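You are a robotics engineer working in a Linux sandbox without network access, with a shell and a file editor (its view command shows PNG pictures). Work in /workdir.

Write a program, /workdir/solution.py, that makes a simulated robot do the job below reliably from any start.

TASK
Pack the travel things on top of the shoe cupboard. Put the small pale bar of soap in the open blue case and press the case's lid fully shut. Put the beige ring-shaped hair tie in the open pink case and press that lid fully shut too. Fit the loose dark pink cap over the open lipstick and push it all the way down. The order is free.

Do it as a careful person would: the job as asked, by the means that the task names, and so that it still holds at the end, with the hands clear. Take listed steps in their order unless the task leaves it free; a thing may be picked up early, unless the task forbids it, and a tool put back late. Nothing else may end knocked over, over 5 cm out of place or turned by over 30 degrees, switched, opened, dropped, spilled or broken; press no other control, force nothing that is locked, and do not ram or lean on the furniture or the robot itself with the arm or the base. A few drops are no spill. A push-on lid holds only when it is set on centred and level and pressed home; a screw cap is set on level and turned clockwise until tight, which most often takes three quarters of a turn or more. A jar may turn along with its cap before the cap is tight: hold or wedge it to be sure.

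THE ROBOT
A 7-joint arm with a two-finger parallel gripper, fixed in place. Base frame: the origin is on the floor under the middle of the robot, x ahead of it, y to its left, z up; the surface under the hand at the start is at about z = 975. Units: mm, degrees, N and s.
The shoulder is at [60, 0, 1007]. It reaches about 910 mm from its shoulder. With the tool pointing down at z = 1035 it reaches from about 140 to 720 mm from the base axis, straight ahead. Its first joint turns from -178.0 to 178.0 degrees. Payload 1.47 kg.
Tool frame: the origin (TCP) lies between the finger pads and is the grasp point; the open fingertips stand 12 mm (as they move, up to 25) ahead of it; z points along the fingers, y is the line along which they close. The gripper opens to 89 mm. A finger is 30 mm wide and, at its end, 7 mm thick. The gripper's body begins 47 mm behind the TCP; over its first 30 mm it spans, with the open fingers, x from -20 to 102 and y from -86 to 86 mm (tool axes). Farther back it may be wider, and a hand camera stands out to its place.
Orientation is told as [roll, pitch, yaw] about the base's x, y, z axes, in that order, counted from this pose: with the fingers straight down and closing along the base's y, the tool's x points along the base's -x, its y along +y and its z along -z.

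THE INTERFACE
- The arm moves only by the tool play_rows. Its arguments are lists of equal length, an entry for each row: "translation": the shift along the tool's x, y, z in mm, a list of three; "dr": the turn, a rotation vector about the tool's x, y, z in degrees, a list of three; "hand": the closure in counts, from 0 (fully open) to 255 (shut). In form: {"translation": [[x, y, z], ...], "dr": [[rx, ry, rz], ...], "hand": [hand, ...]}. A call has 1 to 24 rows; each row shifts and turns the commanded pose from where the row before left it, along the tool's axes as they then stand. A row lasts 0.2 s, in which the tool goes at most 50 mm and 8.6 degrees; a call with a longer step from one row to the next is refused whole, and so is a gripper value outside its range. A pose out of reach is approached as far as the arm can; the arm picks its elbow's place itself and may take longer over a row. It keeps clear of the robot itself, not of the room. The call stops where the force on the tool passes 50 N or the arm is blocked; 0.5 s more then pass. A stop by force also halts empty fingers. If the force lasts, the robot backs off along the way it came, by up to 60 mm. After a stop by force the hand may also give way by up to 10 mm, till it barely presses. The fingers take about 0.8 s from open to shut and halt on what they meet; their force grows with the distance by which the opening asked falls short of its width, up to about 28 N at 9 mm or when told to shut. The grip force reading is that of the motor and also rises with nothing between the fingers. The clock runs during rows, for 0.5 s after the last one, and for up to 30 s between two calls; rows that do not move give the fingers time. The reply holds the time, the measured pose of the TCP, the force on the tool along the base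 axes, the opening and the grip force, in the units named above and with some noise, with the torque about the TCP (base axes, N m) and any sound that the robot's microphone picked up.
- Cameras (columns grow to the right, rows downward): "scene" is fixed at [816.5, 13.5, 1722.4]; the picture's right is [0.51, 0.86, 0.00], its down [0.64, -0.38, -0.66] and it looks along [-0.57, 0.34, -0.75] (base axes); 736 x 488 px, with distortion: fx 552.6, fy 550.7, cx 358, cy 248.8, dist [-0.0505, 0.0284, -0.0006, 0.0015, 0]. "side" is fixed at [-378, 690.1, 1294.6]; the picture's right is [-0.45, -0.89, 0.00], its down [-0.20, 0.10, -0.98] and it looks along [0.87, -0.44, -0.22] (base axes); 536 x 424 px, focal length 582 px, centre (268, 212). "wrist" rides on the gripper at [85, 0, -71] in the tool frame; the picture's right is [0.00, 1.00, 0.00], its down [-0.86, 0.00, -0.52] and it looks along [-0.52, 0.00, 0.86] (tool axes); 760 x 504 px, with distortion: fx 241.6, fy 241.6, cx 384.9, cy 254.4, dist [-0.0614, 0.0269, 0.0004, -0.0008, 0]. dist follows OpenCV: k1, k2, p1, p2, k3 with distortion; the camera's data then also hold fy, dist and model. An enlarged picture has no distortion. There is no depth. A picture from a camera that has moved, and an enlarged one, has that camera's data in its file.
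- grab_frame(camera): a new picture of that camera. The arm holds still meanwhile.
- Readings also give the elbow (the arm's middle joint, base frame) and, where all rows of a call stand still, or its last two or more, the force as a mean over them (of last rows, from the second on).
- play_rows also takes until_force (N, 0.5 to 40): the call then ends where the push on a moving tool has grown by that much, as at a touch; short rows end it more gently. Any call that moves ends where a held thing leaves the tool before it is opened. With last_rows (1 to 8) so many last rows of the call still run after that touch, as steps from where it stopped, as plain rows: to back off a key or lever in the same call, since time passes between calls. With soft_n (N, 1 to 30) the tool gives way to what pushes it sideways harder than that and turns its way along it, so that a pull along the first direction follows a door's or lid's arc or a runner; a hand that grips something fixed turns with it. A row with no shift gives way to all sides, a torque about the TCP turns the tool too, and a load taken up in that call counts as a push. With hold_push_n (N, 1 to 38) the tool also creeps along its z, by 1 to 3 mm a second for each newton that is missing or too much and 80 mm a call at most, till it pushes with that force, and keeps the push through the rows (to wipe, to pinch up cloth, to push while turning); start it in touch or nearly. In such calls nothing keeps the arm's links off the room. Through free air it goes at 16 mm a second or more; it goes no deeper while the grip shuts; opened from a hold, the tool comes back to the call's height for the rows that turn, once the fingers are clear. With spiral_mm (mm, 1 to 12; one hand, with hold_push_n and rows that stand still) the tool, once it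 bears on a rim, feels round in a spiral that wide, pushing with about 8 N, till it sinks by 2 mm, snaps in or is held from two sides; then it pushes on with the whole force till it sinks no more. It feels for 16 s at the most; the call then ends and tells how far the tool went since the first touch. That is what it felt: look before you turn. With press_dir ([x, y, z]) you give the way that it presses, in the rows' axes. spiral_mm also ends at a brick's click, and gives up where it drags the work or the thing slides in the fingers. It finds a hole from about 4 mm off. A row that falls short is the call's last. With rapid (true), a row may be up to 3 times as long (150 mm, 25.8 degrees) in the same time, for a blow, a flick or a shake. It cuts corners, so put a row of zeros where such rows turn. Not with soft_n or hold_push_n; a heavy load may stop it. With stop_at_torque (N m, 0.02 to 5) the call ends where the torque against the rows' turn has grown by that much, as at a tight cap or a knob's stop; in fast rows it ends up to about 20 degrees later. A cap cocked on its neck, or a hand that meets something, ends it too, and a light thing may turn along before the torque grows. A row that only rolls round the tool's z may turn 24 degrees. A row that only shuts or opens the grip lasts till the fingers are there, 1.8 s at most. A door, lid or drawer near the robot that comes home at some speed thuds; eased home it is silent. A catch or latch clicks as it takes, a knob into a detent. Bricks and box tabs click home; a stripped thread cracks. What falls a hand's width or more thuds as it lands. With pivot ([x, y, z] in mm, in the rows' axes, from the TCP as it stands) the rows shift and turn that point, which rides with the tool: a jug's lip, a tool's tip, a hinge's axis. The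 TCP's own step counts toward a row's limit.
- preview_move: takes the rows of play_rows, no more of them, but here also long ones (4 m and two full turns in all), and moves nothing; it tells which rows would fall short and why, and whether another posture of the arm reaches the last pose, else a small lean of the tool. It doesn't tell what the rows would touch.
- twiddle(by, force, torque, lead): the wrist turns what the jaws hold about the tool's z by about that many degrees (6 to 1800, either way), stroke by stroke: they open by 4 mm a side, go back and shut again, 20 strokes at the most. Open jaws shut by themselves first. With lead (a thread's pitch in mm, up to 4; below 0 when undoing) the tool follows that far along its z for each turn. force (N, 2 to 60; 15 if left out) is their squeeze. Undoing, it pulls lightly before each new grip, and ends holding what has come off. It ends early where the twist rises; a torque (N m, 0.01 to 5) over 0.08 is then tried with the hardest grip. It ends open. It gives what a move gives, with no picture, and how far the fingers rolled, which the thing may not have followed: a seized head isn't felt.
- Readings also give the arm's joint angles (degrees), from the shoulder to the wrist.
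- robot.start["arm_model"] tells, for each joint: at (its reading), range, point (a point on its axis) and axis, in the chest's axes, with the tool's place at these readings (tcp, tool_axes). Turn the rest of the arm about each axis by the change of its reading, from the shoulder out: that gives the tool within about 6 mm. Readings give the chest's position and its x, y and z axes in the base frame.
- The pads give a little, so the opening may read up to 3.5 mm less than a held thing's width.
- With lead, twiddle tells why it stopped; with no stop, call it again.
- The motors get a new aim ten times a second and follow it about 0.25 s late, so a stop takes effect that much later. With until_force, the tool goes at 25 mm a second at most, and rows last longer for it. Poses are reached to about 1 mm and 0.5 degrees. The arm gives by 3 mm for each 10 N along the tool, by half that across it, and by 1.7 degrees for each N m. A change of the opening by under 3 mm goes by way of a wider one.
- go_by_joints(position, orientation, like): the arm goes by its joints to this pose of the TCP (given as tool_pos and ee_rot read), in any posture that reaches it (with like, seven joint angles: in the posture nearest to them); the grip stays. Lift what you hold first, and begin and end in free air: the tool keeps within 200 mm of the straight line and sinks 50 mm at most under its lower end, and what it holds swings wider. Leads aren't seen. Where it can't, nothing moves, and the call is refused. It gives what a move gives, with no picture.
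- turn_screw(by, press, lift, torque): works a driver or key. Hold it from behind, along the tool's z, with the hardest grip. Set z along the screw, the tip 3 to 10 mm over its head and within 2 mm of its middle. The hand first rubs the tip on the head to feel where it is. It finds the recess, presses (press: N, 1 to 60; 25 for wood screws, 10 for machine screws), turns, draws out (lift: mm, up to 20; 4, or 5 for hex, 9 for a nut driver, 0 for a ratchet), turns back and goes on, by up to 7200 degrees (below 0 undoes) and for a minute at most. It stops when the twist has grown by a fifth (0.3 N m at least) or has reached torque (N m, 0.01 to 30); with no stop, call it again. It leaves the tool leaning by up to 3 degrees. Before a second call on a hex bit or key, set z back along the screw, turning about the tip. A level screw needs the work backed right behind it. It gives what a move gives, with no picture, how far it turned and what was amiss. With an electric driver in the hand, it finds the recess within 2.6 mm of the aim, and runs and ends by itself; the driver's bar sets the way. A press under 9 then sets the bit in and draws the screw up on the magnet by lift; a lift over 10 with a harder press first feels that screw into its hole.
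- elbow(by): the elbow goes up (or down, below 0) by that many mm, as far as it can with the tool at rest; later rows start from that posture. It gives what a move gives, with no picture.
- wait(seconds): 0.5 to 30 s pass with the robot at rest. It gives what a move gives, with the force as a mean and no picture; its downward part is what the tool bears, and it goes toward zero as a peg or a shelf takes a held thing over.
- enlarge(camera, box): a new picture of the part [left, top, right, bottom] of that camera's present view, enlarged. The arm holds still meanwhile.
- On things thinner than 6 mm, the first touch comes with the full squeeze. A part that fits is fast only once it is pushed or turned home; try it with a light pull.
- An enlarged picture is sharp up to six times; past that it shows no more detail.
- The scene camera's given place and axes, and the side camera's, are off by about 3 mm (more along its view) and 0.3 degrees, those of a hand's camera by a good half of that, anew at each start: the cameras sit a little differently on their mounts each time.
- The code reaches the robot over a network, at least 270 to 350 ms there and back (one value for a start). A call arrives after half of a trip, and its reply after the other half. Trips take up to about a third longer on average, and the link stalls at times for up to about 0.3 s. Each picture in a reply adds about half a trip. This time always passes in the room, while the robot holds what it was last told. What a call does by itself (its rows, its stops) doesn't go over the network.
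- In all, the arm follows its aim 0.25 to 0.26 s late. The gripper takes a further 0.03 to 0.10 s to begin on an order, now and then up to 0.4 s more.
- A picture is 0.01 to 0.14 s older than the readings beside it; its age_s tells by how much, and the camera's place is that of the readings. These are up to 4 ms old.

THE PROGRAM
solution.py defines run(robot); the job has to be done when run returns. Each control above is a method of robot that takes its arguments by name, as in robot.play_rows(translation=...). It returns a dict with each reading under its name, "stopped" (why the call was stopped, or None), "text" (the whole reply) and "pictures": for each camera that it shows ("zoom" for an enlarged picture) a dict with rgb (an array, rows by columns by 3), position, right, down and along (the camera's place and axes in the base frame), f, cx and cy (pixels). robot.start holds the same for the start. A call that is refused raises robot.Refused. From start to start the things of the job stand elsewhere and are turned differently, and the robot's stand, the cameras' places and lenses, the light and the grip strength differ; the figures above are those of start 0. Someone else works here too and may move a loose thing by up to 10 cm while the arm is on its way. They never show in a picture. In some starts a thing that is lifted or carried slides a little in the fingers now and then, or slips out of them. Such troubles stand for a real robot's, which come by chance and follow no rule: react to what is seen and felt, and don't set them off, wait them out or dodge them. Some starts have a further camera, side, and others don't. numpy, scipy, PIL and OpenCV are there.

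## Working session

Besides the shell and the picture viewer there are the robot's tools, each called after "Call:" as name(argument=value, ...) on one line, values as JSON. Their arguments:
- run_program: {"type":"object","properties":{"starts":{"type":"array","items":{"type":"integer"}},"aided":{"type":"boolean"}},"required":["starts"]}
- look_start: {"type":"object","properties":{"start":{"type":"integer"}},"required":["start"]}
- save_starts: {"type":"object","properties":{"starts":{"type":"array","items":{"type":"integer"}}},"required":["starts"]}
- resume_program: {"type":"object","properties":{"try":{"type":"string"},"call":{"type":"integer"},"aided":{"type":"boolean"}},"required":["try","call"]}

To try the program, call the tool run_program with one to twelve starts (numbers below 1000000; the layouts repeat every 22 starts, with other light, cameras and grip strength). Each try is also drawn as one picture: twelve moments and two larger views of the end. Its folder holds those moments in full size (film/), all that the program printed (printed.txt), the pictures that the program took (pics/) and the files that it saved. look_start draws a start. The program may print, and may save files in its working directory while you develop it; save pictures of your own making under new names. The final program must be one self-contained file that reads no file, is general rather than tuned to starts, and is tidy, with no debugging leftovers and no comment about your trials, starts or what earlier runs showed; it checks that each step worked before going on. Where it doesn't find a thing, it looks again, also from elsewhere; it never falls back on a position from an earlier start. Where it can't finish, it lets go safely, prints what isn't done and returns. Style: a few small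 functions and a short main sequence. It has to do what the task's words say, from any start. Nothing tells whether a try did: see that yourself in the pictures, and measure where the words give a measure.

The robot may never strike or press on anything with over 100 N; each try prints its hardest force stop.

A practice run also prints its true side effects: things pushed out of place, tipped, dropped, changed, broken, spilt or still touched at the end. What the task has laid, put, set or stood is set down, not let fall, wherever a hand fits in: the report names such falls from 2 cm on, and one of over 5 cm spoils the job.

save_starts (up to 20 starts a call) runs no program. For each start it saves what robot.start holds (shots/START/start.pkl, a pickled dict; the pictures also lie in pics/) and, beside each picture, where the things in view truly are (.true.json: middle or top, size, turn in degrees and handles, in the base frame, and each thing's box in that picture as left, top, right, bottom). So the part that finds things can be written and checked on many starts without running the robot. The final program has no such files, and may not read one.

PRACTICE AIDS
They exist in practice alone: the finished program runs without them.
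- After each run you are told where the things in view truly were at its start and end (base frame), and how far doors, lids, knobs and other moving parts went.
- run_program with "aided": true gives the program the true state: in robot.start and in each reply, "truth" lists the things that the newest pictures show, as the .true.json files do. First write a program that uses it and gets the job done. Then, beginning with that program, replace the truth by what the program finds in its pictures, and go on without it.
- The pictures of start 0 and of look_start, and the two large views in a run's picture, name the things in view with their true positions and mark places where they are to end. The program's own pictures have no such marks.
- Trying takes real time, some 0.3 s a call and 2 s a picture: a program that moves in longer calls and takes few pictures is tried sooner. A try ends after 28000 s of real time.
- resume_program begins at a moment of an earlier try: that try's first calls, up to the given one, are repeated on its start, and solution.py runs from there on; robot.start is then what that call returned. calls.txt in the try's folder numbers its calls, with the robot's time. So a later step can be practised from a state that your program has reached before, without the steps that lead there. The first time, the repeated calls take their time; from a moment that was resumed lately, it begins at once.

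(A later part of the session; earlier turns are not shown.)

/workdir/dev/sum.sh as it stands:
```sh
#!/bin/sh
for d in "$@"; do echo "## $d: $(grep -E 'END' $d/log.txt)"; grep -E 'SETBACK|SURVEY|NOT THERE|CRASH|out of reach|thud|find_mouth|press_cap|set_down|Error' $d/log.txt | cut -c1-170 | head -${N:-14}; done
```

Call:
run_program(starts=[100,101,102,103,104,105,106,107,108,109,110,111], aided=true)

```text
start 100: the program ran to its end; ended at 212 s after 105 calls; force stops 0; side effects: none; picture: runs/019_start100/film.png
truly, at the start (base frame, mm): guest soap middle [711.0, 284.0, 984.0], turned 96.0 degrees; travel soap case top [535.0, 192.0, 978.0], turned -171.0 degrees; travel soap case lid middle [541.0, 152.0, 1047.0], turned to 100.0 degrees (shut 0.0, open 140.0); hair tie middle [428.0, 508.0, 978.0], turned -2.0 degrees; travel soap case top [389.0, 320.0, 978.0], turned -10.0 degrees; travel soap case lid middle [396.0, 360.0, 1047.0], turned to 100.0 degrees (shut 0.0, open 140.0); lipstick middle [493.0, 437.0, 1008.0], turned 43.0 degrees; travel soap case middle [535.0, 192.0, 993.0], turned -171.0 degrees; travel soap case middle [389.0, 320.0, 993.0], turned -10.0 degrees
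truly, at the end (base frame, mm): guest soap middle [535.0, 191.0, 988.0], turned 8.0 degrees; travel soap case lid middle [535.0, 193.0, 1014.0], turned to -0.0 degrees (shut 0.0, open 140.0); hair tie middle [390.0, 319.0, 982.0], turned -94.0 degrees; travel soap case top [389.0, 320.0, 978.0], turned -10.0 degrees; travel soap case lid middle [389.0, 319.0, 1014.0], turned to -0.0 degrees (shut 0.0, open 140.0); lipstick middle [494.0, 438.0, 1008.0], turned 43.0 degrees; lipstick cap middle [494.0, 438.0, 1026.0], turned -135.0 degrees; travel soap case middle [389.0, 320.0, 993.0], turned -10.0 degrees; leather shoe middle [320.0, 543.0, 1009.0], turned 45.0 degrees; travel soap case middle [535.0, 193.0, 993.0], turned -171.0 degrees; canvas shoe middle [200.0, 663.0, 1009.0], turned 45.0 degrees
truly, parts that move: travel soap case lid turns from 0 (shut) to 140 (open) degrees: 100 at the start, 12.2 to 100 on the way, 12.2 at the end; travel soap case lid turns from 0 (shut) to 140 (open) degrees: 100 at the start, -0 to 100 on the way, -0 at the end; travel soap case lid turns from 0 (shut) to 140 (open) degrees: -0 at the start, -0 to -0 on the way, -0 at the end

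start 101: the program ran to its end; ended at 229 s after 105 calls; force stops 0; side effects: none; picture: runs/019_start101/film.png
truly, at the start (base frame, mm): guest soap middle [618.0, 340.0, 984.0], turned 93.0 degrees; travel soap case top [508.0, 239.0, 978.0], turned -180.0 degrees; travel soap case lid middle [508.0, 198.0, 1047.0], turned to 100.0 degrees (shut 0.0, open 140.0); hair tie middle [497.0, 448.0, 978.0], turned -165.0 degrees; travel soap case top [401.0, 309.0, 978.0], turned -153.0 degrees; travel soap case lid middle [419.0, 273.0, 1047.0], turned to 100.0 degrees (shut 0.0, open 140.0); lipstick middle [361.0, 460.0, 1008.0], turned 63.0 degrees; travel soap case middle [401.0, 309.0, 993.0], turned -153.0 degrees; travel soap case middle [508.0, 239.0, 993.0], turned -180.0 degrees; lipstick cap middle [410.0, 467.0, 996.0], turned -135.0 degrees
truly, at the end (base frame, mm): guest soap middle [511.0, 234.0, 988.0], turned 10.0 degrees; travel soap case top [508.0, 239.0, 978.0], turned -180.0 degrees; travel soap case lid middle [508.0, 240.0, 1014.0], turned to -0.0 degrees (shut 0.0, open 140.0); hair tie middle [402.0, 310.0, 982.0], turned 116.0 degrees; travel soap case top [400.0, 310.0, 978.0], turned -154.0 degrees; travel soap case lid middle [400.0, 311.0, 1014.0], turned to -0.0 degrees (shut 0.0, open 140.0); lipstick middle [363.0, 462.0, 1008.0], turned 63.0 degrees; lipstick cap middle [363.0, 462.0, 1026.0], turned -133.0 degrees; travel soap case middle [400.0, 310.0, 993.0], turned -154.0 degrees; leather shoe middle [177.0, 615.0, 1009.0], turned 45.0 degrees; travel soap case middle [508.0, 239.0, 993.0], turned -180.0 degrees; canvas shoe middle [56.0, 736.0, 1009.0], turned 45.0 degrees
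truly, parts that move: travel soap case lid turns from 0 (shut) to 140 (open) degrees: 100 at the start, -0 to 100 on the way, -0 at the end; travel soap case lid turns from 0 (shut) to 140 (open) degrees: 100 at the start, 100 to 100 on the way, 100 at the end; travel soap case lid turns from 0 (shut) to 140 (open) degrees: 11.7 at the start, -0 to 11.7 on the way, -0 at the end

start 102: the program ran to its end; ended at 233 s after 111 calls; force stops 0; side effects: none; picture: runs/019_start102/film.png
truly, at the start (base frame, mm): guest soap middle [644.0, 240.0, 984.0], turned -82.0 degrees; travel soap case top [442.0, 253.0, 978.0], turned 6.0 degrees; travel soap case lid middle [438.0, 293.0, 1047.0], turned to 100.0 degrees (shut 0.0, open 140.0); hair tie middle [406.0, 510.0, 978.0], turned -29.0 degrees; travel soap case top [293.0, 353.0, 978.0], turned -57.0 degrees; travel soap case lid middle [328.0, 375.0, 1047.0], turned to 100.0 degrees (shut 0.0, open 140.0); lipstick middle [465.0, 357.0, 1008.0], turned 107.0 degrees; travel soap case middle [442.0, 253.0, 993.0], turned 6.0 degrees; travel soap case middle [293.0, 353.0, 993.0], turned -57.0 degrees
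truly, at the end (base frame, mm): guest soap middle [441.0, 254.0, 988.0], turned -173.0 degrees; travel soap case top [443.0, 253.0, 978.0], turned 6.0 degrees; travel soap case lid middle [443.0, 252.0, 1014.0], turned to -0.0 degrees (shut 0.0, open 140.0); hair tie middle [290.0, 353.0, 982.0], turned -88.0 degrees; travel soap case top [293.0, 353.0, 978.0], turned -57.0 degrees; travel soap case lid middle [292.0, 353.0, 1014.0], turned to -0.0 degrees (shut 0.0, open 140.0); lipstick middle [467.0, 363.0, 1008.0], turned 109.0 degrees; lipstick cap middle [467.0, 363.0, 1026.0], turned 58.0 degrees; travel soap case middle [443.0, 253.0, 993.0], turned 6.0 degrees; travel soap case middle [293.0, 353.0, 993.0], turned -57.0 degrees; leather shoe middle [232.0, 560.0, 1009.0], turned 45.0 degrees
truly, parts that move: travel soap case lid turns from 0 (shut) to 140 (open) degrees: 100 at the start, 9.5 to 100 on the way, 9.5 at the end; travel soap case lid turns from 0 (shut) to 140 (open) degrees: 100 at the start, 100 to 100 on the way, 100 at the end; travel soap case lid turns from 0 (shut) to 140 (open) degrees: -0 at the start, -0 to -0 on the way, -0 at the end; travel soap case lid turns from 0 (shut) to 140 (open) degrees: 12.4 at the start, -0 to 12.4 on the way, -0 at the end

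start 103: the program ran to its end; ended at 207 s after 108 calls; force stops 0; side effects: none; picture: runs/019_start103/film.png
truly, at the start (base frame, mm): guest soap middle [602.0, 324.0, 984.0], turned 2.0 degrees; travel soap case top [463.0, 262.0, 978.0], turned -128.0 degrees; travel soap case lid middle [495.0, 237.0, 1047.0], turned to 100.0 degrees (shut 0.0, open 140.0); hair tie middle [550.0, 437.0, 978.0], turned -5.0 degrees; travel soap case top [368.0, 339.0, 978.0], turned -177.0 degrees; travel soap case lid middle [370.0, 299.0, 1047.0], turned to 100.0 degrees (shut 0.0, open 140.0); lipstick middle [279.0, 455.0, 1008.0], turned -178.0 degrees; travel soap case middle [368.0, 339.0, 993.0], turned -177.0 degrees; travel soap case middle [463.0, 262.0, 993.0], turned -128.0 degrees; lipstick cap middle [428.0, 442.0, 996.0], turned -135.0 degrees; leather shoe middle [194.0, 591.0, 1009.0], turned 45.0 degrees
truly, at the end (base frame, mm): guest soap middle [465.0, 262.0, 988.0], turned 41.0 degrees; travel soap case top [463.0, 262.0, 978.0], turned -128.0 degrees; travel soap case lid middle [462.0, 263.0, 1014.0], turned to -0.0 degrees (shut 0.0, open 140.0); hair tie middle [370.0, 344.0, 982.0], turned -48.0 degrees; travel soap case top [369.0, 341.0, 978.0], turned -177.0 degrees; travel soap case lid middle [369.0, 342.0, 1014.0], turned to -0.0 degrees (shut 0.0, open 140.0); lipstick middle [278.0, 457.0, 1008.0], turned -178.0 degrees; lipstick cap middle [278.0, 457.0, 1026.0], turned -117.0 degrees; travel soap case middle [369.0, 341.0, 993.0], turned -177.0 degrees; leather shoe middle [194.0, 591.0, 1009.0], turned 45.0 degrees; travel soap case middle [463.0, 262.0, 993.0], turned -128.0 degrees; canvas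 shoe middle [74.0, 711.0, 1009.0], turned 45.0 degrees
truly, parts that move: travel soap case lid turns from 0 (shut) to 140 (open) degrees: 100 at the start, -0 to 100 on the way, -0 at the end; travel soap case lid turns from 0 (shut) to 140 (open) degrees: 100 at the start, 13 to 100 on the way, 13 at the end; travel soap case lid turns from 0 (shut) to 140 (open) degrees: -0 at the start, -0 to -0 on the way, -0 at the end; travel soap case lid turns from 0 (shut) to 140 (open) degrees: -0 at the start, -0 to -0 on the way, -0 at the end; travel soap case lid turns from 0 (shut) to 140 (open) degrees: -0 at the start, -0 to -0 on the way, -0 at the end

start 104: the program ran to its end; ended at 215 s after 108 calls; force stops 0; side effects: none; picture: runs/019_start104/film.png
truly, at the start (base frame, mm): guest soap middle [393.0, 399.0, 984.0], turned 141.0 degrees; travel soap case top [481.0, 125.0, 978.0], turned 159.0 degrees; travel soap case lid middle [466.0, 87.0, 1047.0], turned to 100.0 degrees (shut 0.0, open 140.0); hair tie middle [317.0, 494.0, 978.0], turned -76.0 degrees; travel soap case top [262.0, 378.0, 978.0], turned 146.0 degrees; travel soap case lid middle [239.0, 345.0, 1047.0], turned to 100.0 degrees (shut 0.0, open 140.0); lipstick middle [477.0, 403.0, 1008.0], turned 87.0 degrees; travel soap case middle [262.0, 378.0, 993.0], turned 146.0 degrees; lipstick cap middle [428.0, 449.0, 996.0], turned -135.0 degrees; leather shoe middle [194.0, 598.0, 1009.0], turned 45.0 degrees
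truly, at the end (base frame, mm): guest soap middle [478.0, 125.0, 988.0], turned 149.0 degrees; travel soap case lid middle [480.0, 126.0, 1014.0], turned to -0.0 degrees (shut 0.0, open 140.0); hair tie middle [263.0, 382.0, 982.0], turned -80.0 degrees; travel soap case top [264.0, 380.0, 978.0], turned 145.0 degrees; travel soap case lid middle [264.0, 380.0, 1014.0], turned to -0.0 degrees (shut 0.0, open 140.0); lipstick middle [478.0, 405.0, 1008.0], turned 87.0 degrees; lipstick cap middle [478.0, 405.0, 1026.0], turned -132.0 degrees; travel soap case middle [264.0, 380.0, 993.0], turned 145.0 degrees; travel soap case middle [480.0, 125.0, 993.0], turned 159.0 degrees; leather shoe middle [194.0, 598.0, 1009.0], turned 45.0 degrees
truly, parts that move: travel soap case lid turns from 0 (shut) to 140 (open) degrees: 100 at the start, 100 to 100 on the way, 100 at the end; travel soap case lid turns from 0 (shut) to 140 (open) degrees: 100 at the start, 100 to 100 on the way, 100 at the end; travel soap case lid turns from 0 (shut) to 140 (open) degrees: 100 at the start, 13.2 to 100 on the way, 13.2 at the end; travel soap case lid turns from 0 (shut) to 140 (open) degrees: -0 at the start, -0 to -0 on the way, -0 at the end; travel soap case lid turns from 0 (shut) to 140 (open) degrees: 100 at the start, 100 to 100 on the way, 100 at the end; travel soap case lid turns from 0 (shut) to 140 (open) degrees: 11.8 at the start, 11.8 to 11.8 on the way, 11.8 at the end; travel soap case lid turns from 0 (shut) to 140 (open) degrees: -0 at the start, -0 to -0 on the way, -0 at the end

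start 105: the program ran to its end; ended at 228 s after 109 calls; force stops 0; side effects: none; picture: runs/019_start105/film.png
truly, at the start (base frame, mm): guest soap middle [554.0, 367.0, 984.0], turned 121.0 degrees; travel soap case top [592.0, 219.0, 978.0], turned -108.0 degrees; travel soap case lid middle [630.0, 206.0, 1047.0], turned to 100.0 degrees (shut 0.0, open 140.0); hair tie middle [314.0, 424.0, 978.0], turned 78.0 degrees; travel soap case top [357.0, 333.0, 978.0], turned -143.0 degrees; travel soap case lid middle [382.0, 301.0, 1047.0], turned to 100.0 degrees (shut 0.0, open 140.0); lipstick middle [423.0, 167.0, 1008.0], turned 132.0 degrees; travel soap case middle [357.0, 333.0, 993.0], turned -143.0 degrees; lipstick cap middle [482.0, 395.0, 996.0], turned -135.0 degrees; travel soap case middle [592.0, 219.0, 993.0], turned -108.0 degrees; leather shoe middle [249.0, 543.0, 1009.0], turned 45.0 degrees
truly, at the end (base frame, mm): guest soap middle [595.0, 222.0, 988.0], turned 71.0 degrees; travel soap case top [593.0, 221.0, 978.0], turned -108.0 degrees; travel soap case lid middle [592.0, 221.0, 1014.0], turned to -0.0 degrees (shut 0.0, open 140.0); hair tie middle [356.0, 337.0, 982.0], turned 46.0 degrees; travel soap case top [356.0, 336.0, 978.0], turned -143.0 degrees; travel soap case lid middle [356.0, 336.0, 1014.0], turned to -0.0 degrees (shut 0.0, open 140.0); lipstick middle [423.0, 166.0, 1008.0], turned 133.0 degrees; lipstick cap middle [423.0, 166.0, 1026.0], turned -141.0 degrees; travel soap case middle [593.0, 221.0, 993.0], turned -108.0 degrees; travel soap case middle [356.0, 336.0, 993.0], turned -143.0 degrees; leather shoe middle [249.0, 543.0, 1009.0], turned 45.0 degrees
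truly, parts that move: travel soap case lid turns from 0 (shut) to 140 (open) degrees: 100 at the start, 100 to 100 on the way, 100 at the end; travel soap case lid turns from 0 (shut) to 140 (open) degrees: 100 at the start, 100 to 100 on the way, 100 at the end; travel soap case lid turns from 0 (shut) to 140 (open) degrees: 100 at the start, -0 to 100 on the way, -0 at the end; travel soap case lid turns from 0 (shut) to 140 (open) degrees: 11.3 at the start, 11.3 to 11.3 on the way, 11.3 at the end; travel soap case lid turns from 0 (shut) to 140 (open) degrees: 11.7 at the start, 11.7 to 11.7 on the way, 11.7 at the end; travel soap case lid turns from 0 (shut) to 140 (open) degrees: -0 at the start, -0 to -0 on the way, -0 at the end

start 106: the program ran to its end; ended at 224 s after 108 calls; force stops 0; side effects: none; picture: runs/019_start106/film.png
truly, at the start (base frame, mm): guest soap middle [493.0, 118.0, 984.0], turned 138.0 degrees; travel soap case top [601.0, 286.0, 978.0], turned 62.0 degrees; travel soap case lid middle [565.0, 305.0, 1047.0], turned to 100.0 degrees (shut 0.0, open 140.0); hair tie middle [344.0, 445.0, 978.0], turned 95.0 degrees; travel soap case top [448.0, 257.0, 978.0], turned 140.0 degrees; travel soap case lid middle [421.0, 225.0, 1047.0], turned to 100.0 degrees (shut 0.0, open 140.0); lipstick middle [413.0, 515.0, 1008.0], turned 179.0 degrees; leather shoe middle [271.0, 596.0, 1009.0], turned 45.0 degrees; travel soap case middle [448.0, 257.0, 993.0], turned 140.0 degrees; canvas shoe middle [150.0, 716.0, 1009.0], turned 45.0 degrees
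truly, at the end (base frame, mm): guest soap middle [600.0, 286.0, 988.0], turned 63.0 degrees; travel soap case top [602.0, 286.0, 978.0], turned 62.0 degrees; travel soap case lid middle [602.0, 286.0, 1014.0], turned to -0.0 degrees (shut 0.0, open 140.0); hair tie middle [448.0, 259.0, 982.0], turned 172.0 degrees; travel soap case top [449.0, 258.0, 978.0], turned 140.0 degrees; travel soap case lid middle [449.0, 258.0, 1014.0], turned to -0.0 degrees (shut 0.0, open 140.0); lipstick middle [413.0, 517.0, 1008.0], turned 179.0 degrees; lipstick cap middle [413.0, 517.0, 1026.0], turned -144.0 degrees; leather shoe middle [271.0, 596.0, 1009.0], turned 45.0 degrees; travel soap case middle [449.0, 258.0, 993.0], turned 140.0 degrees; travel soap case middle [602.0, 286.0, 993.0], turned 62.0 degrees; canvas shoe middle [150.0, 716.0, 1009.0], turned 45.0 degrees
truly, parts that move: travel soap case lid turns from 0 (shut) to 140 (open) degrees: 100 at the start, -0 to 100 on the way, -0 at the end; travel soap case lid turns from 0 (shut) to 140 (open) degrees: 100 at the start, 100 to 100 on the way, 100 at the end; travel soap case lid turns from 0 (shut) to 140 (open) degrees: 9.6 at the start, 9.6 to 9.6 on the way, 9.6 at the end; travel soap case lid turns from 0 (shut) to 140 (open) degrees: -0 at the start, -0 to -0 on the way, -0 at the end

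start 107: the program ran to its end; ended at 210 s after 105 calls; force stops 0; side effects: none; picture: runs/019_start107/film.png
truly, at the start (base frame, mm): guest soap middle [479.0, 279.0, 984.0], turned -104.0 degrees; travel soap case top [573.0, 125.0, 978.0], turned 132.0 degrees; travel soap case lid middle [542.0, 98.0, 1047.0], turned to 100.0 degrees (shut 0.0, open 140.0); hair tie middle [501.0, 195.0, 978.0], turned 93.0 degrees; travel soap case top [419.0, 144.0, 978.0], turned 119.0 degrees; travel soap case lid middle [384.0, 124.0, 1047.0], turned to 100.0 degrees (shut 0.0, open 140.0); lipstick middle [431.0, 409.0, 1008.0], turned 72.0 degrees; lipstick cap middle [467.0, 339.0, 996.0], turned -135.0 degrees; travel soap case middle [419.0, 144.0, 993.0], turned 119.0 degrees; leather shoe middle [234.0, 487.0, 1009.0], turned 45.0 degrees; travel soap case middle [573.0, 125.0, 993.0], turned 132.0 degrees; canvas shoe middle [114.0, 608.0, 1009.0], turned 45.0 degrees
truly, at the end (base frame, mm): guest soap middle [571.0, 125.0, 988.0], turned -139.0 degrees; travel soap case top [573.0, 125.0, 978.0], turned 132.0 degrees; travel soap case lid middle [574.0, 125.0, 1014.0], turned to -0.0 degrees (shut 0.0, open 140.0); hair tie middle [419.0, 145.0, 982.0], turned 136.0 degrees; travel soap case top [420.0, 144.0, 978.0], turned 119.0 degrees; travel soap case lid middle [421.0, 144.0, 1014.0], turned to -0.0 degrees (shut 0.0, open 140.0); lipstick middle [432.0, 413.0, 1008.0], turned 72.0 degrees; lipstick cap middle [432.0, 413.0, 1026.0], turned -74.0 degrees; leather shoe middle [234.0, 487.0, 1009.0], turned 45.0 degrees; travel soap case middle [420.0, 144.0, 993.0], turned 119.0 degrees; travel soap case middle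 [573.0, 125.0, 993.0], turned 132.0 degrees; canvas shoe middle [114.0, 608.0, 1009.0], turned 45.0 degrees
truly, parts that move: travel soap case lid turns from 0 (shut) to 140 (open) degrees: 100 at the start, 11.5 to 100 on the way, 11.5 at the end; travel soap case lid turns from 0 (shut) to 140 (open) degrees: 100 at the start, 11.3 to 100 on the way, 11.3 at the end; travel soap case lid turns from 0 (shut) to 140 (open) degrees: -0 at the start, -0 to -0 on the way, -0 at the end; travel soap case lid turns from 0 (shut) to 140 (open) degrees: -0 at the start, -0 to -0 on the way, -0 at the end

start 108: the program ran to its end; ended at 268 s after 127 calls; force stops 0; side effects: none; picture: runs/019_start108/film.png
truly, at the start (base frame, mm): guest soap middle [489.0, 314.0, 984.0], turned 125.0 degrees; travel soap case top [339.0, 267.0, 978.0], turned 46.0 degrees; travel soap case lid middle [310.0, 296.0, 1047.0], turned to 100.0 degrees (shut 0.0, open 140.0); hair tie middle [382.0, 543.0, 978.0], turned -68.0 degrees; travel soap case top [286.0, 467.0, 978.0], turned -77.0 degrees; travel soap case lid middle [326.0, 477.0, 1047.0], turned to 100.0 degrees (shut 0.0, open 140.0); lipstick middle [409.0, 215.0, 1008.0], turned -160.0 degrees; travel soap case middle [339.0, 267.0, 993.0], turned 46.0 degrees; travel soap case middle [286.0, 467.0, 993.0], turned -77.0 degrees; lipstick cap middle [431.0, 446.0, 996.0], turned -135.0 degrees
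truly, at the end (base frame, mm): guest soap middle [340.0, 269.0, 988.0], turned 46.0 degrees; travel soap case top [339.0, 267.0, 978.0], turned 46.0 degrees; travel soap case lid middle [340.0, 267.0, 1014.0], turned to -0.0 degrees (shut 0.0, open 140.0); hair tie middle [285.0, 467.0, 982.0], turned -61.0 degrees; travel soap case top [286.0, 467.0, 978.0], turned -77.0 degrees; travel soap case lid middle [285.0, 467.0, 1014.0], turned to -0.0 degrees (shut 0.0, open 140.0); lipstick middle [411.0, 214.0, 1008.0], turned -160.0 degrees; travel soap case middle [286.0, 467.0, 993.0], turned -77.0 degrees; leather shoe middle [197.0, 595.0, 1009.0], turned 45.0 degrees; travel soap case middle [339.0, 267.0, 993.0], turned 46.0 degrees; lipstick cap middle [411.0, 214.0, 1026.0], turned -135.0 degrees; canvas shoe middle [77.0, 715.0, 1009.0], turned 45.0 degrees
truly, parts that move: travel soap case lid turns from 0 (shut) to 140 (open) degrees: 100 at the start, -0 to 100 on the way, -0 at the end; travel soap case lid turns from 0 (shut) to 140 (open) degrees: 100 at the start, -0 to 100 on the way, -0 at the end
the fingers met something above the hair tie
there is no room for the hand at the hair tie

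start 109: the program ran to its end; ended at 206 s after 108 calls; force stops 0; side effects: none; picture: runs/019_start109/film.png
truly, at the start (base frame, mm): guest soap middle [642.0, 144.0, 984.0], turned 136.0 degrees; travel soap case top [577.0, 62.0, 978.0], turned 177.0 degrees; travel soap case lid middle [575.0, 22.0, 1047.0], turned to 100.0 degrees (shut 0.0, open 140.0); hair tie middle [662.0, 226.0, 978.0], turned -174.0 degrees; travel soap case top [370.0, 256.0, 978.0], turned -177.0 degrees; travel soap case lid middle [372.0, 215.0, 1047.0], turned to 100.0 degrees (shut 0.0, open 140.0); lipstick middle [445.0, 430.0, 1008.0], turned -87.0 degrees; travel soap case middle [577.0, 62.0, 993.0], turned 177.0 degrees; travel soap case middle [370.0, 256.0, 993.0], turned -177.0 degrees
truly, at the end (base frame, mm): guest soap middle [579.0, 62.0, 988.0], turned 178.0 degrees; travel soap case top [577.0, 63.0, 978.0], turned 177.0 degrees; travel soap case lid middle [577.0, 63.0, 1014.0], turned to -0.0 degrees (shut 0.0, open 140.0); hair tie middle [371.0, 260.0, 982.0], turned -169.0 degrees; travel soap case top [371.0, 259.0, 978.0], turned -177.0 degrees; travel soap case lid middle [371.0, 260.0, 1014.0], turned to -0.0 degrees (shut 0.0, open 140.0); lipstick middle [445.0, 431.0, 1008.0], turned -87.0 degrees; lipstick cap middle [445.0, 431.0, 1026.0], turned -143.0 degrees; leather shoe middle [322.0, 470.0, 1009.0], turned 45.0 degrees; travel soap case middle [371.0, 259.0, 993.0], turned -177.0 degrees; canvas shoe middle [202.0, 590.0, 1009.0], turned 45.0 degrees; travel soap case middle [577.0, 63.0, 993.0], turned 177.0 degrees
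truly, parts that move: travel soap case lid turns from 0 (shut) to 140 (open) degrees: 100 at the start, 9.6 to 100 on the way, 9.6 at the end; travel soap case lid turns from 0 (shut) to 140 (open) degrees: 100 at the start, 100 to 100 on the way, 100 at the end; travel soap case lid turns from 0 (shut) to 140 (open) degrees: -0 at the start, -0 to -0 on the way, -0 at the end; travel soap case lid turns from 0 (shut) to 140 (open) degrees: 12.1 at the start, -0 to 12.1 on the way, -0 at the end; travel soap case lid turns from 0 (shut) to 140 (open) degrees: -0 at the start, -0 to -0 on the way, -0 at the end

start 110: the program ran to its end; ended at 215 s after 104 calls; force stops 0; side effects: none; picture: runs/019_start110/film.png
truly, at the start (base frame, mm): guest soap middle [370.0, 388.0, 984.0], turned 180.0 degrees; travel soap case top [559.0, 255.0, 978.0], turned -122.0 degrees; travel soap case lid middle [594.0, 234.0, 1047.0], turned to 100.0 degrees (shut 0.0, open 140.0); hair tie middle [286.0, 577.0, 978.0], turned -135.0 degrees; travel soap case lid middle [207.0, 398.0, 1047.0], turned to 100.0 degrees (shut 0.0, open 140.0); lipstick middle [372.0, 286.0, 1008.0], turned 68.0 degrees; travel soap case middle [232.0, 430.0, 993.0], turned 143.0 degrees; leather shoe middle [123.0, 669.0, 1009.0], turned 45.0 degrees; lipstick cap middle [356.0, 520.0, 996.0], turned -135.0 degrees; canvas shoe middle [3.0, 789.0, 1009.0], turned 45.0 degrees
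truly, at the end (base frame, mm): guest soap middle [560.0, 257.0, 988.0], turned 58.0 degrees; travel soap case top [560.0, 256.0, 978.0], turned -122.0 degrees; travel soap case lid middle [559.0, 256.0, 1014.0], turned to -0.0 degrees (shut 0.0, open 140.0); hair tie middle [235.0, 432.0, 982.0], turned 138.0 degrees; travel soap case top [233.0, 432.0, 978.0], turned 142.0 degrees; travel soap case lid middle [233.0, 432.0, 1014.0], turned to -0.0 degrees (shut 0.0, open 140.0); lipstick middle [374.0, 289.0, 1008.0], turned 69.0 degrees; lipstick cap middle [374.0, 289.0, 1026.0], turned -141.0 degrees; travel soap case middle [560.0, 256.0, 993.0], turned -122.0 degrees; travel soap case middle [233.0, 432.0, 993.0], turned 142.0 degrees
truly, parts that move: travel soap case lid turns from 0 (shut) to 140 (open) degrees: 100 at the start, 12.4 to 100 on the way, 12.4 at the end; travel soap case lid turns from 0 (shut) to 140 (open) degrees: 100 at the start, 100 to 100 on the way, 100 at the end; travel soap case lid turns from 0 (shut) to 140 (open) degrees: -0 at the start, -0 to -0 on the way, -0 at the end; travel soap case lid turns from 0 (shut) to 140 (open) degrees: 11.3 at the start, 11.3 to 11.3 on the way, 11.3 at the end; travel soap case lid turns from 0 (shut) to 140 (open) degrees: -0 at the start, -0 to -0 on the way, -0 at the end

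start 111: the program ran to its end; ended at 209 s after 108 calls; force stops 0; side effects: none; picture: runs/019_start111/film.png
truly, at the start (base frame, mm): guest soap middle [563.0, 333.0, 984.0], turned 6.0 degrees; travel soap case top [541.0, 163.0, 978.0], turned 163.0 degrees; travel soap case lid middle [529.0, 125.0, 1047.0], turned to 100.0 degrees (shut 0.0, open 140.0); hair tie middle [474.0, 320.0, 978.0], turned -46.0 degrees; travel soap case top [318.0, 356.0, 978.0], turned 39.0 degrees; travel soap case lid middle [293.0, 388.0, 1047.0], turned to 100.0 degrees (shut 0.0, open 140.0); lipstick middle [444.0, 273.0, 1008.0], turned -165.0 degrees; travel soap case middle [318.0, 356.0, 993.0], turned 39.0 degrees; leather shoe middle [290.0, 573.0, 1009.0], turned 45.0 degrees; canvas shoe middle [169.0, 693.0, 1009.0], turned 45.0 degrees; lipstick cap middle [523.0, 424.0, 996.0], turned -135.0 degrees
truly, at the end (base frame, mm): guest soap middle [541.0, 162.0, 988.0], turned -16.0 degrees; travel soap case top [542.0, 163.0, 978.0], turned 163.0 degrees; travel soap case lid middle [542.0, 164.0, 1014.0], turned to -0.0 degrees (shut 0.0, open 140.0); hair tie middle [321.0, 357.0, 982.0], turned -171.0 degrees; travel soap case top [319.0, 356.0, 978.0], turned 38.0 degrees; travel soap case lid middle [320.0, 356.0, 1014.0], turned to -0.0 degrees (shut 0.0, open 140.0); lipstick middle [445.0, 274.0, 1008.0], turned -165.0 degrees; lipstick cap middle [445.0, 274.0, 1026.0], turned -121.0 degrees; travel soap case middle [542.0, 163.0, 993.0], turned 163.0 degrees; travel soap case middle [319.0, 356.0, 993.0], turned 38.0 degrees; leather shoe middle [290.0, 573.0, 1009.0], turned 45.0 degrees
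truly, parts that move: travel soap case lid turns from 0 (shut) to 140 (open) degrees: 100 at the start, 11.1 to 100 on the way, 11.1 at the end; travel soap case lid turns from 0 (shut) to 140 (open) degrees: 100 at the start, 100 to 100 on the way, 100 at the end; travel soap case lid turns from 0 (shut) to 140 (open) degrees: -0 at the start, -0 to -0 on the way, -0 at the end; travel soap case lid turns from 0 (shut) to 140 (open) degrees: 11.9 at the start, -0 to 11.9 on the way, -0 at the end
```

```bash
cd /workdir; sh dev/sum.sh runs/019_* | grep -v elbow
```

```text
## runs/019_start100: 105  212.0 END real 369
## runs/019_start101: 105  228.7 END real 401
## runs/019_start102: 111  233.2 END real 440
## runs/019_start103: 108  207.1 END real 383
## runs/019_start104: 108  214.5 END real 398
## runs/019_start105: 109  227.8 END real 393
## runs/019_start106: 108  223.4 END real 405
## runs/019_start107: 105  210.1 END real 377
## runs/019_start108: 127  268.3 END real 469
 52  110.1 SETBACK pick the fingers met something above the hair tie
 53  112.4 SURVEY
 63  126.0 SETBACK approach there is no room for the hand at the hair tie
## runs/019_start109: 108  206.3 END real 361
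## runs/019_start110: 104  215.0 END real 369
## runs/019_start111: 108  209.3 END real 365
```

```bash
cd /workdir; sed -n '/== pick hair tie/,$p' runs/019_start108/log.txt | grep -v -E '\. 2  \[' | head -32 | cut -c1-210; grep -E 'plan|lowered' runs/019_start108/log.txt | cut -c1-130; cd runs/019_start108;  python ../../dev/vw.py 2 760 v047.pk v051.pk
```

```text
 44   93.5 == pick hair tie
 45   97.4     . 10  [382.5, 544.3, 1138.7] F [-1.2, 0.1, 0.2] g 61.50 0.20 j 44 33 29 49 106 
 47   98.7   fit hair tie 1 0.82 [381.6, 543.5, 975.0, -131.5, 0.0] err 0.7 0
 48  101.7     . 1  [381.4, 543.4, 1139.7] F [-0.5, -0.2, -0.4] g 61.50 0.10 j 43 31 30 52 106 
 49  106.5     . 5 {'until_force': 4} [380.5, 543.1, 1041.6] F [-0.4, 0.7, 0.5] g 61.50 0.00 j 44 37 28 56 107 
 51  107.8   fit hair tie 1 0.86 [381.8, 543.6, 975.0, -135.9, 0.0] err 0.7 0
 51  107.8 plan hair tie [381.6, 543.5, 999.2, -40.0, 0.0, -0.0] rel -99.39 0 45
 52  110.1     . 1 {'until_force': 3} [381.3, 543.5, 1033.8] F [0.4, -0.8, -0.9] g 61.50 0.10 j 44 37 28 58 107  !! stopped in row 1: the force on the tool changed by as much as was asked; the commanded pose no
 52  110.1   lowered 34.63
 52  110.1 SETBACK pick the fingers met something above the hair tie
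 53  112.4     . 7  [341.1, 502.0, 1140.5] F [-1.2, -1.1, 0.0] g 61.50 0.00 j 45 28 28 53 107 
 53  112.4 SURVEY
 54  115.9     . 13  [263.3, 469.4, 1225.9] F [0.5, -0.4, -0.8] g 61.50 0.10 j 33 0 36 79 24 
 55  117.1     . 0 {'by': 300} [263.0, 469.6, 1226.1] F [0.3, 0.1, -0.4] g 61.50 0.10 j 34 0 36 79 24 elbow !! out of reach, approached as far as the arm can: row 1
 58  120.9     . 5  [396.6, 335.4, 1223.8] F [-0.7, -0.2, 0.4] g 61.50 0.00 j 22 -10 19 90 -3 
 61  124.6     . 5  [531.0, 203.6, 1225.9] F [-0.8, 0.2, 0.8] g 61.50 0.00 j 14 0 7 78 -25 
 63  126.0   fit pink case 3 0.35 [287.0, 468.0, 975.0, 193.8, 100.0] err 1.5 1
 63  126.0   fit pink case 3 0.30 [285.6, 467.9, 975.0, 373.9, 100.0] err 1.0 -179
 63  126.0   fit cap 3 0.57 [430.5, 446.0, 975.0, -161.3, 0.0] err 0.5 0
 63  126.0   fit cap 3 0.30 [426.7, 451.4, 975.0, -232.9, 90.0] err 6.9 0
 63  126.0   fit lipstick 3 0.20 [406.9, 214.1, 975.0, -150.3, 0.0] err 2.3 0
 63  126.0   fit lipstick 3 0.19 [416.0, 191.1, 975.0, -250.1, 90.0] err 24.9 0
 63  126.0   fit hair tie 3 0.68 [382.3, 543.0, 975.0, 66.9, 0.0] err 0.3 0
 63  126.0 == pick hair tie
 63  126.0 SETBACK approach there is no room for the hand at the hair tie
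 63  126.0 == cap_lipstick
 63  126.0 == pick cap
 64  136.4     . 11  [428.5, 446.4, 1141.4] F [0.6, 0.0, 0.8] g 36.40 0.00 j 40 28 18 51 4 
 66  137.8   fit cap 1 0.59 [429.8, 445.2, 975.0, -115.0, 0.0] err 1.4 0
 67  139.9     . 1  [430.2, 445.2, 1141.6] F [0.5, 1.1, 0.8] g 36.40 0.00 j 40 29 18 49 4 
 68  144.0     . 5 {'until_force': 4} [429.8, 444.1, 1059.3] F [-0.3, 0.2, 0.1] g 36.40 0.20 j 37 22 18 74 4 
 70  145.3   fit cap 1 0.70 [429.8, 445.1, 975.0, -118.1, 0.0] err 1.5 0
 18   38.2 plan soap [489.4, 313.3, 1002.6, 34.8, 0.0, 0.0] rel -1.32 0 53
 20   42.9   lowered -0.82
 28   59.7 plan blue case [338.8, 269.4, 1005.7, -43.6, 0.0, -0.0] rel -87.64
 30   64.7   lowered 1.04
 40   81.2 plan blue case [283.9, 321.0, 1089.2, -44.1, 0.0, -0.0] rel -99.15
 51  107.8 plan hair tie [381.6, 543.5, 999.2, -40.0, 0.0, -0.0] rel -99.39 0 45
 52  110.1   lowered 34.63
 70  145.3 plan cap [429.8, 445.2, 1017.0, 50.0, 0.0, 0.0] rel -0.29 0 21
 72  150.1   lowered -0.50
 80  163.0 plan lipstick [408.2, 212.8, 1046.5, 48.5, 0.0, 0.0] rel 17.07
 99  208.8 plan hair tie [382.5, 543.4, 999.2, 180.0, -0.0, 0.0] rel 120.69 0 45
101  214.4   lowered -3.47
110  231.8 plan pink case [285.2, 466.3, 1003.4, 183.4, 5.0, 0.3] rel 119.16
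112  236.9   lowered 1.34
122  254.9 plan pink case [362.4, 484.2, 1089.2, 193.2, -0.0, -0.0] rel 135.21
```

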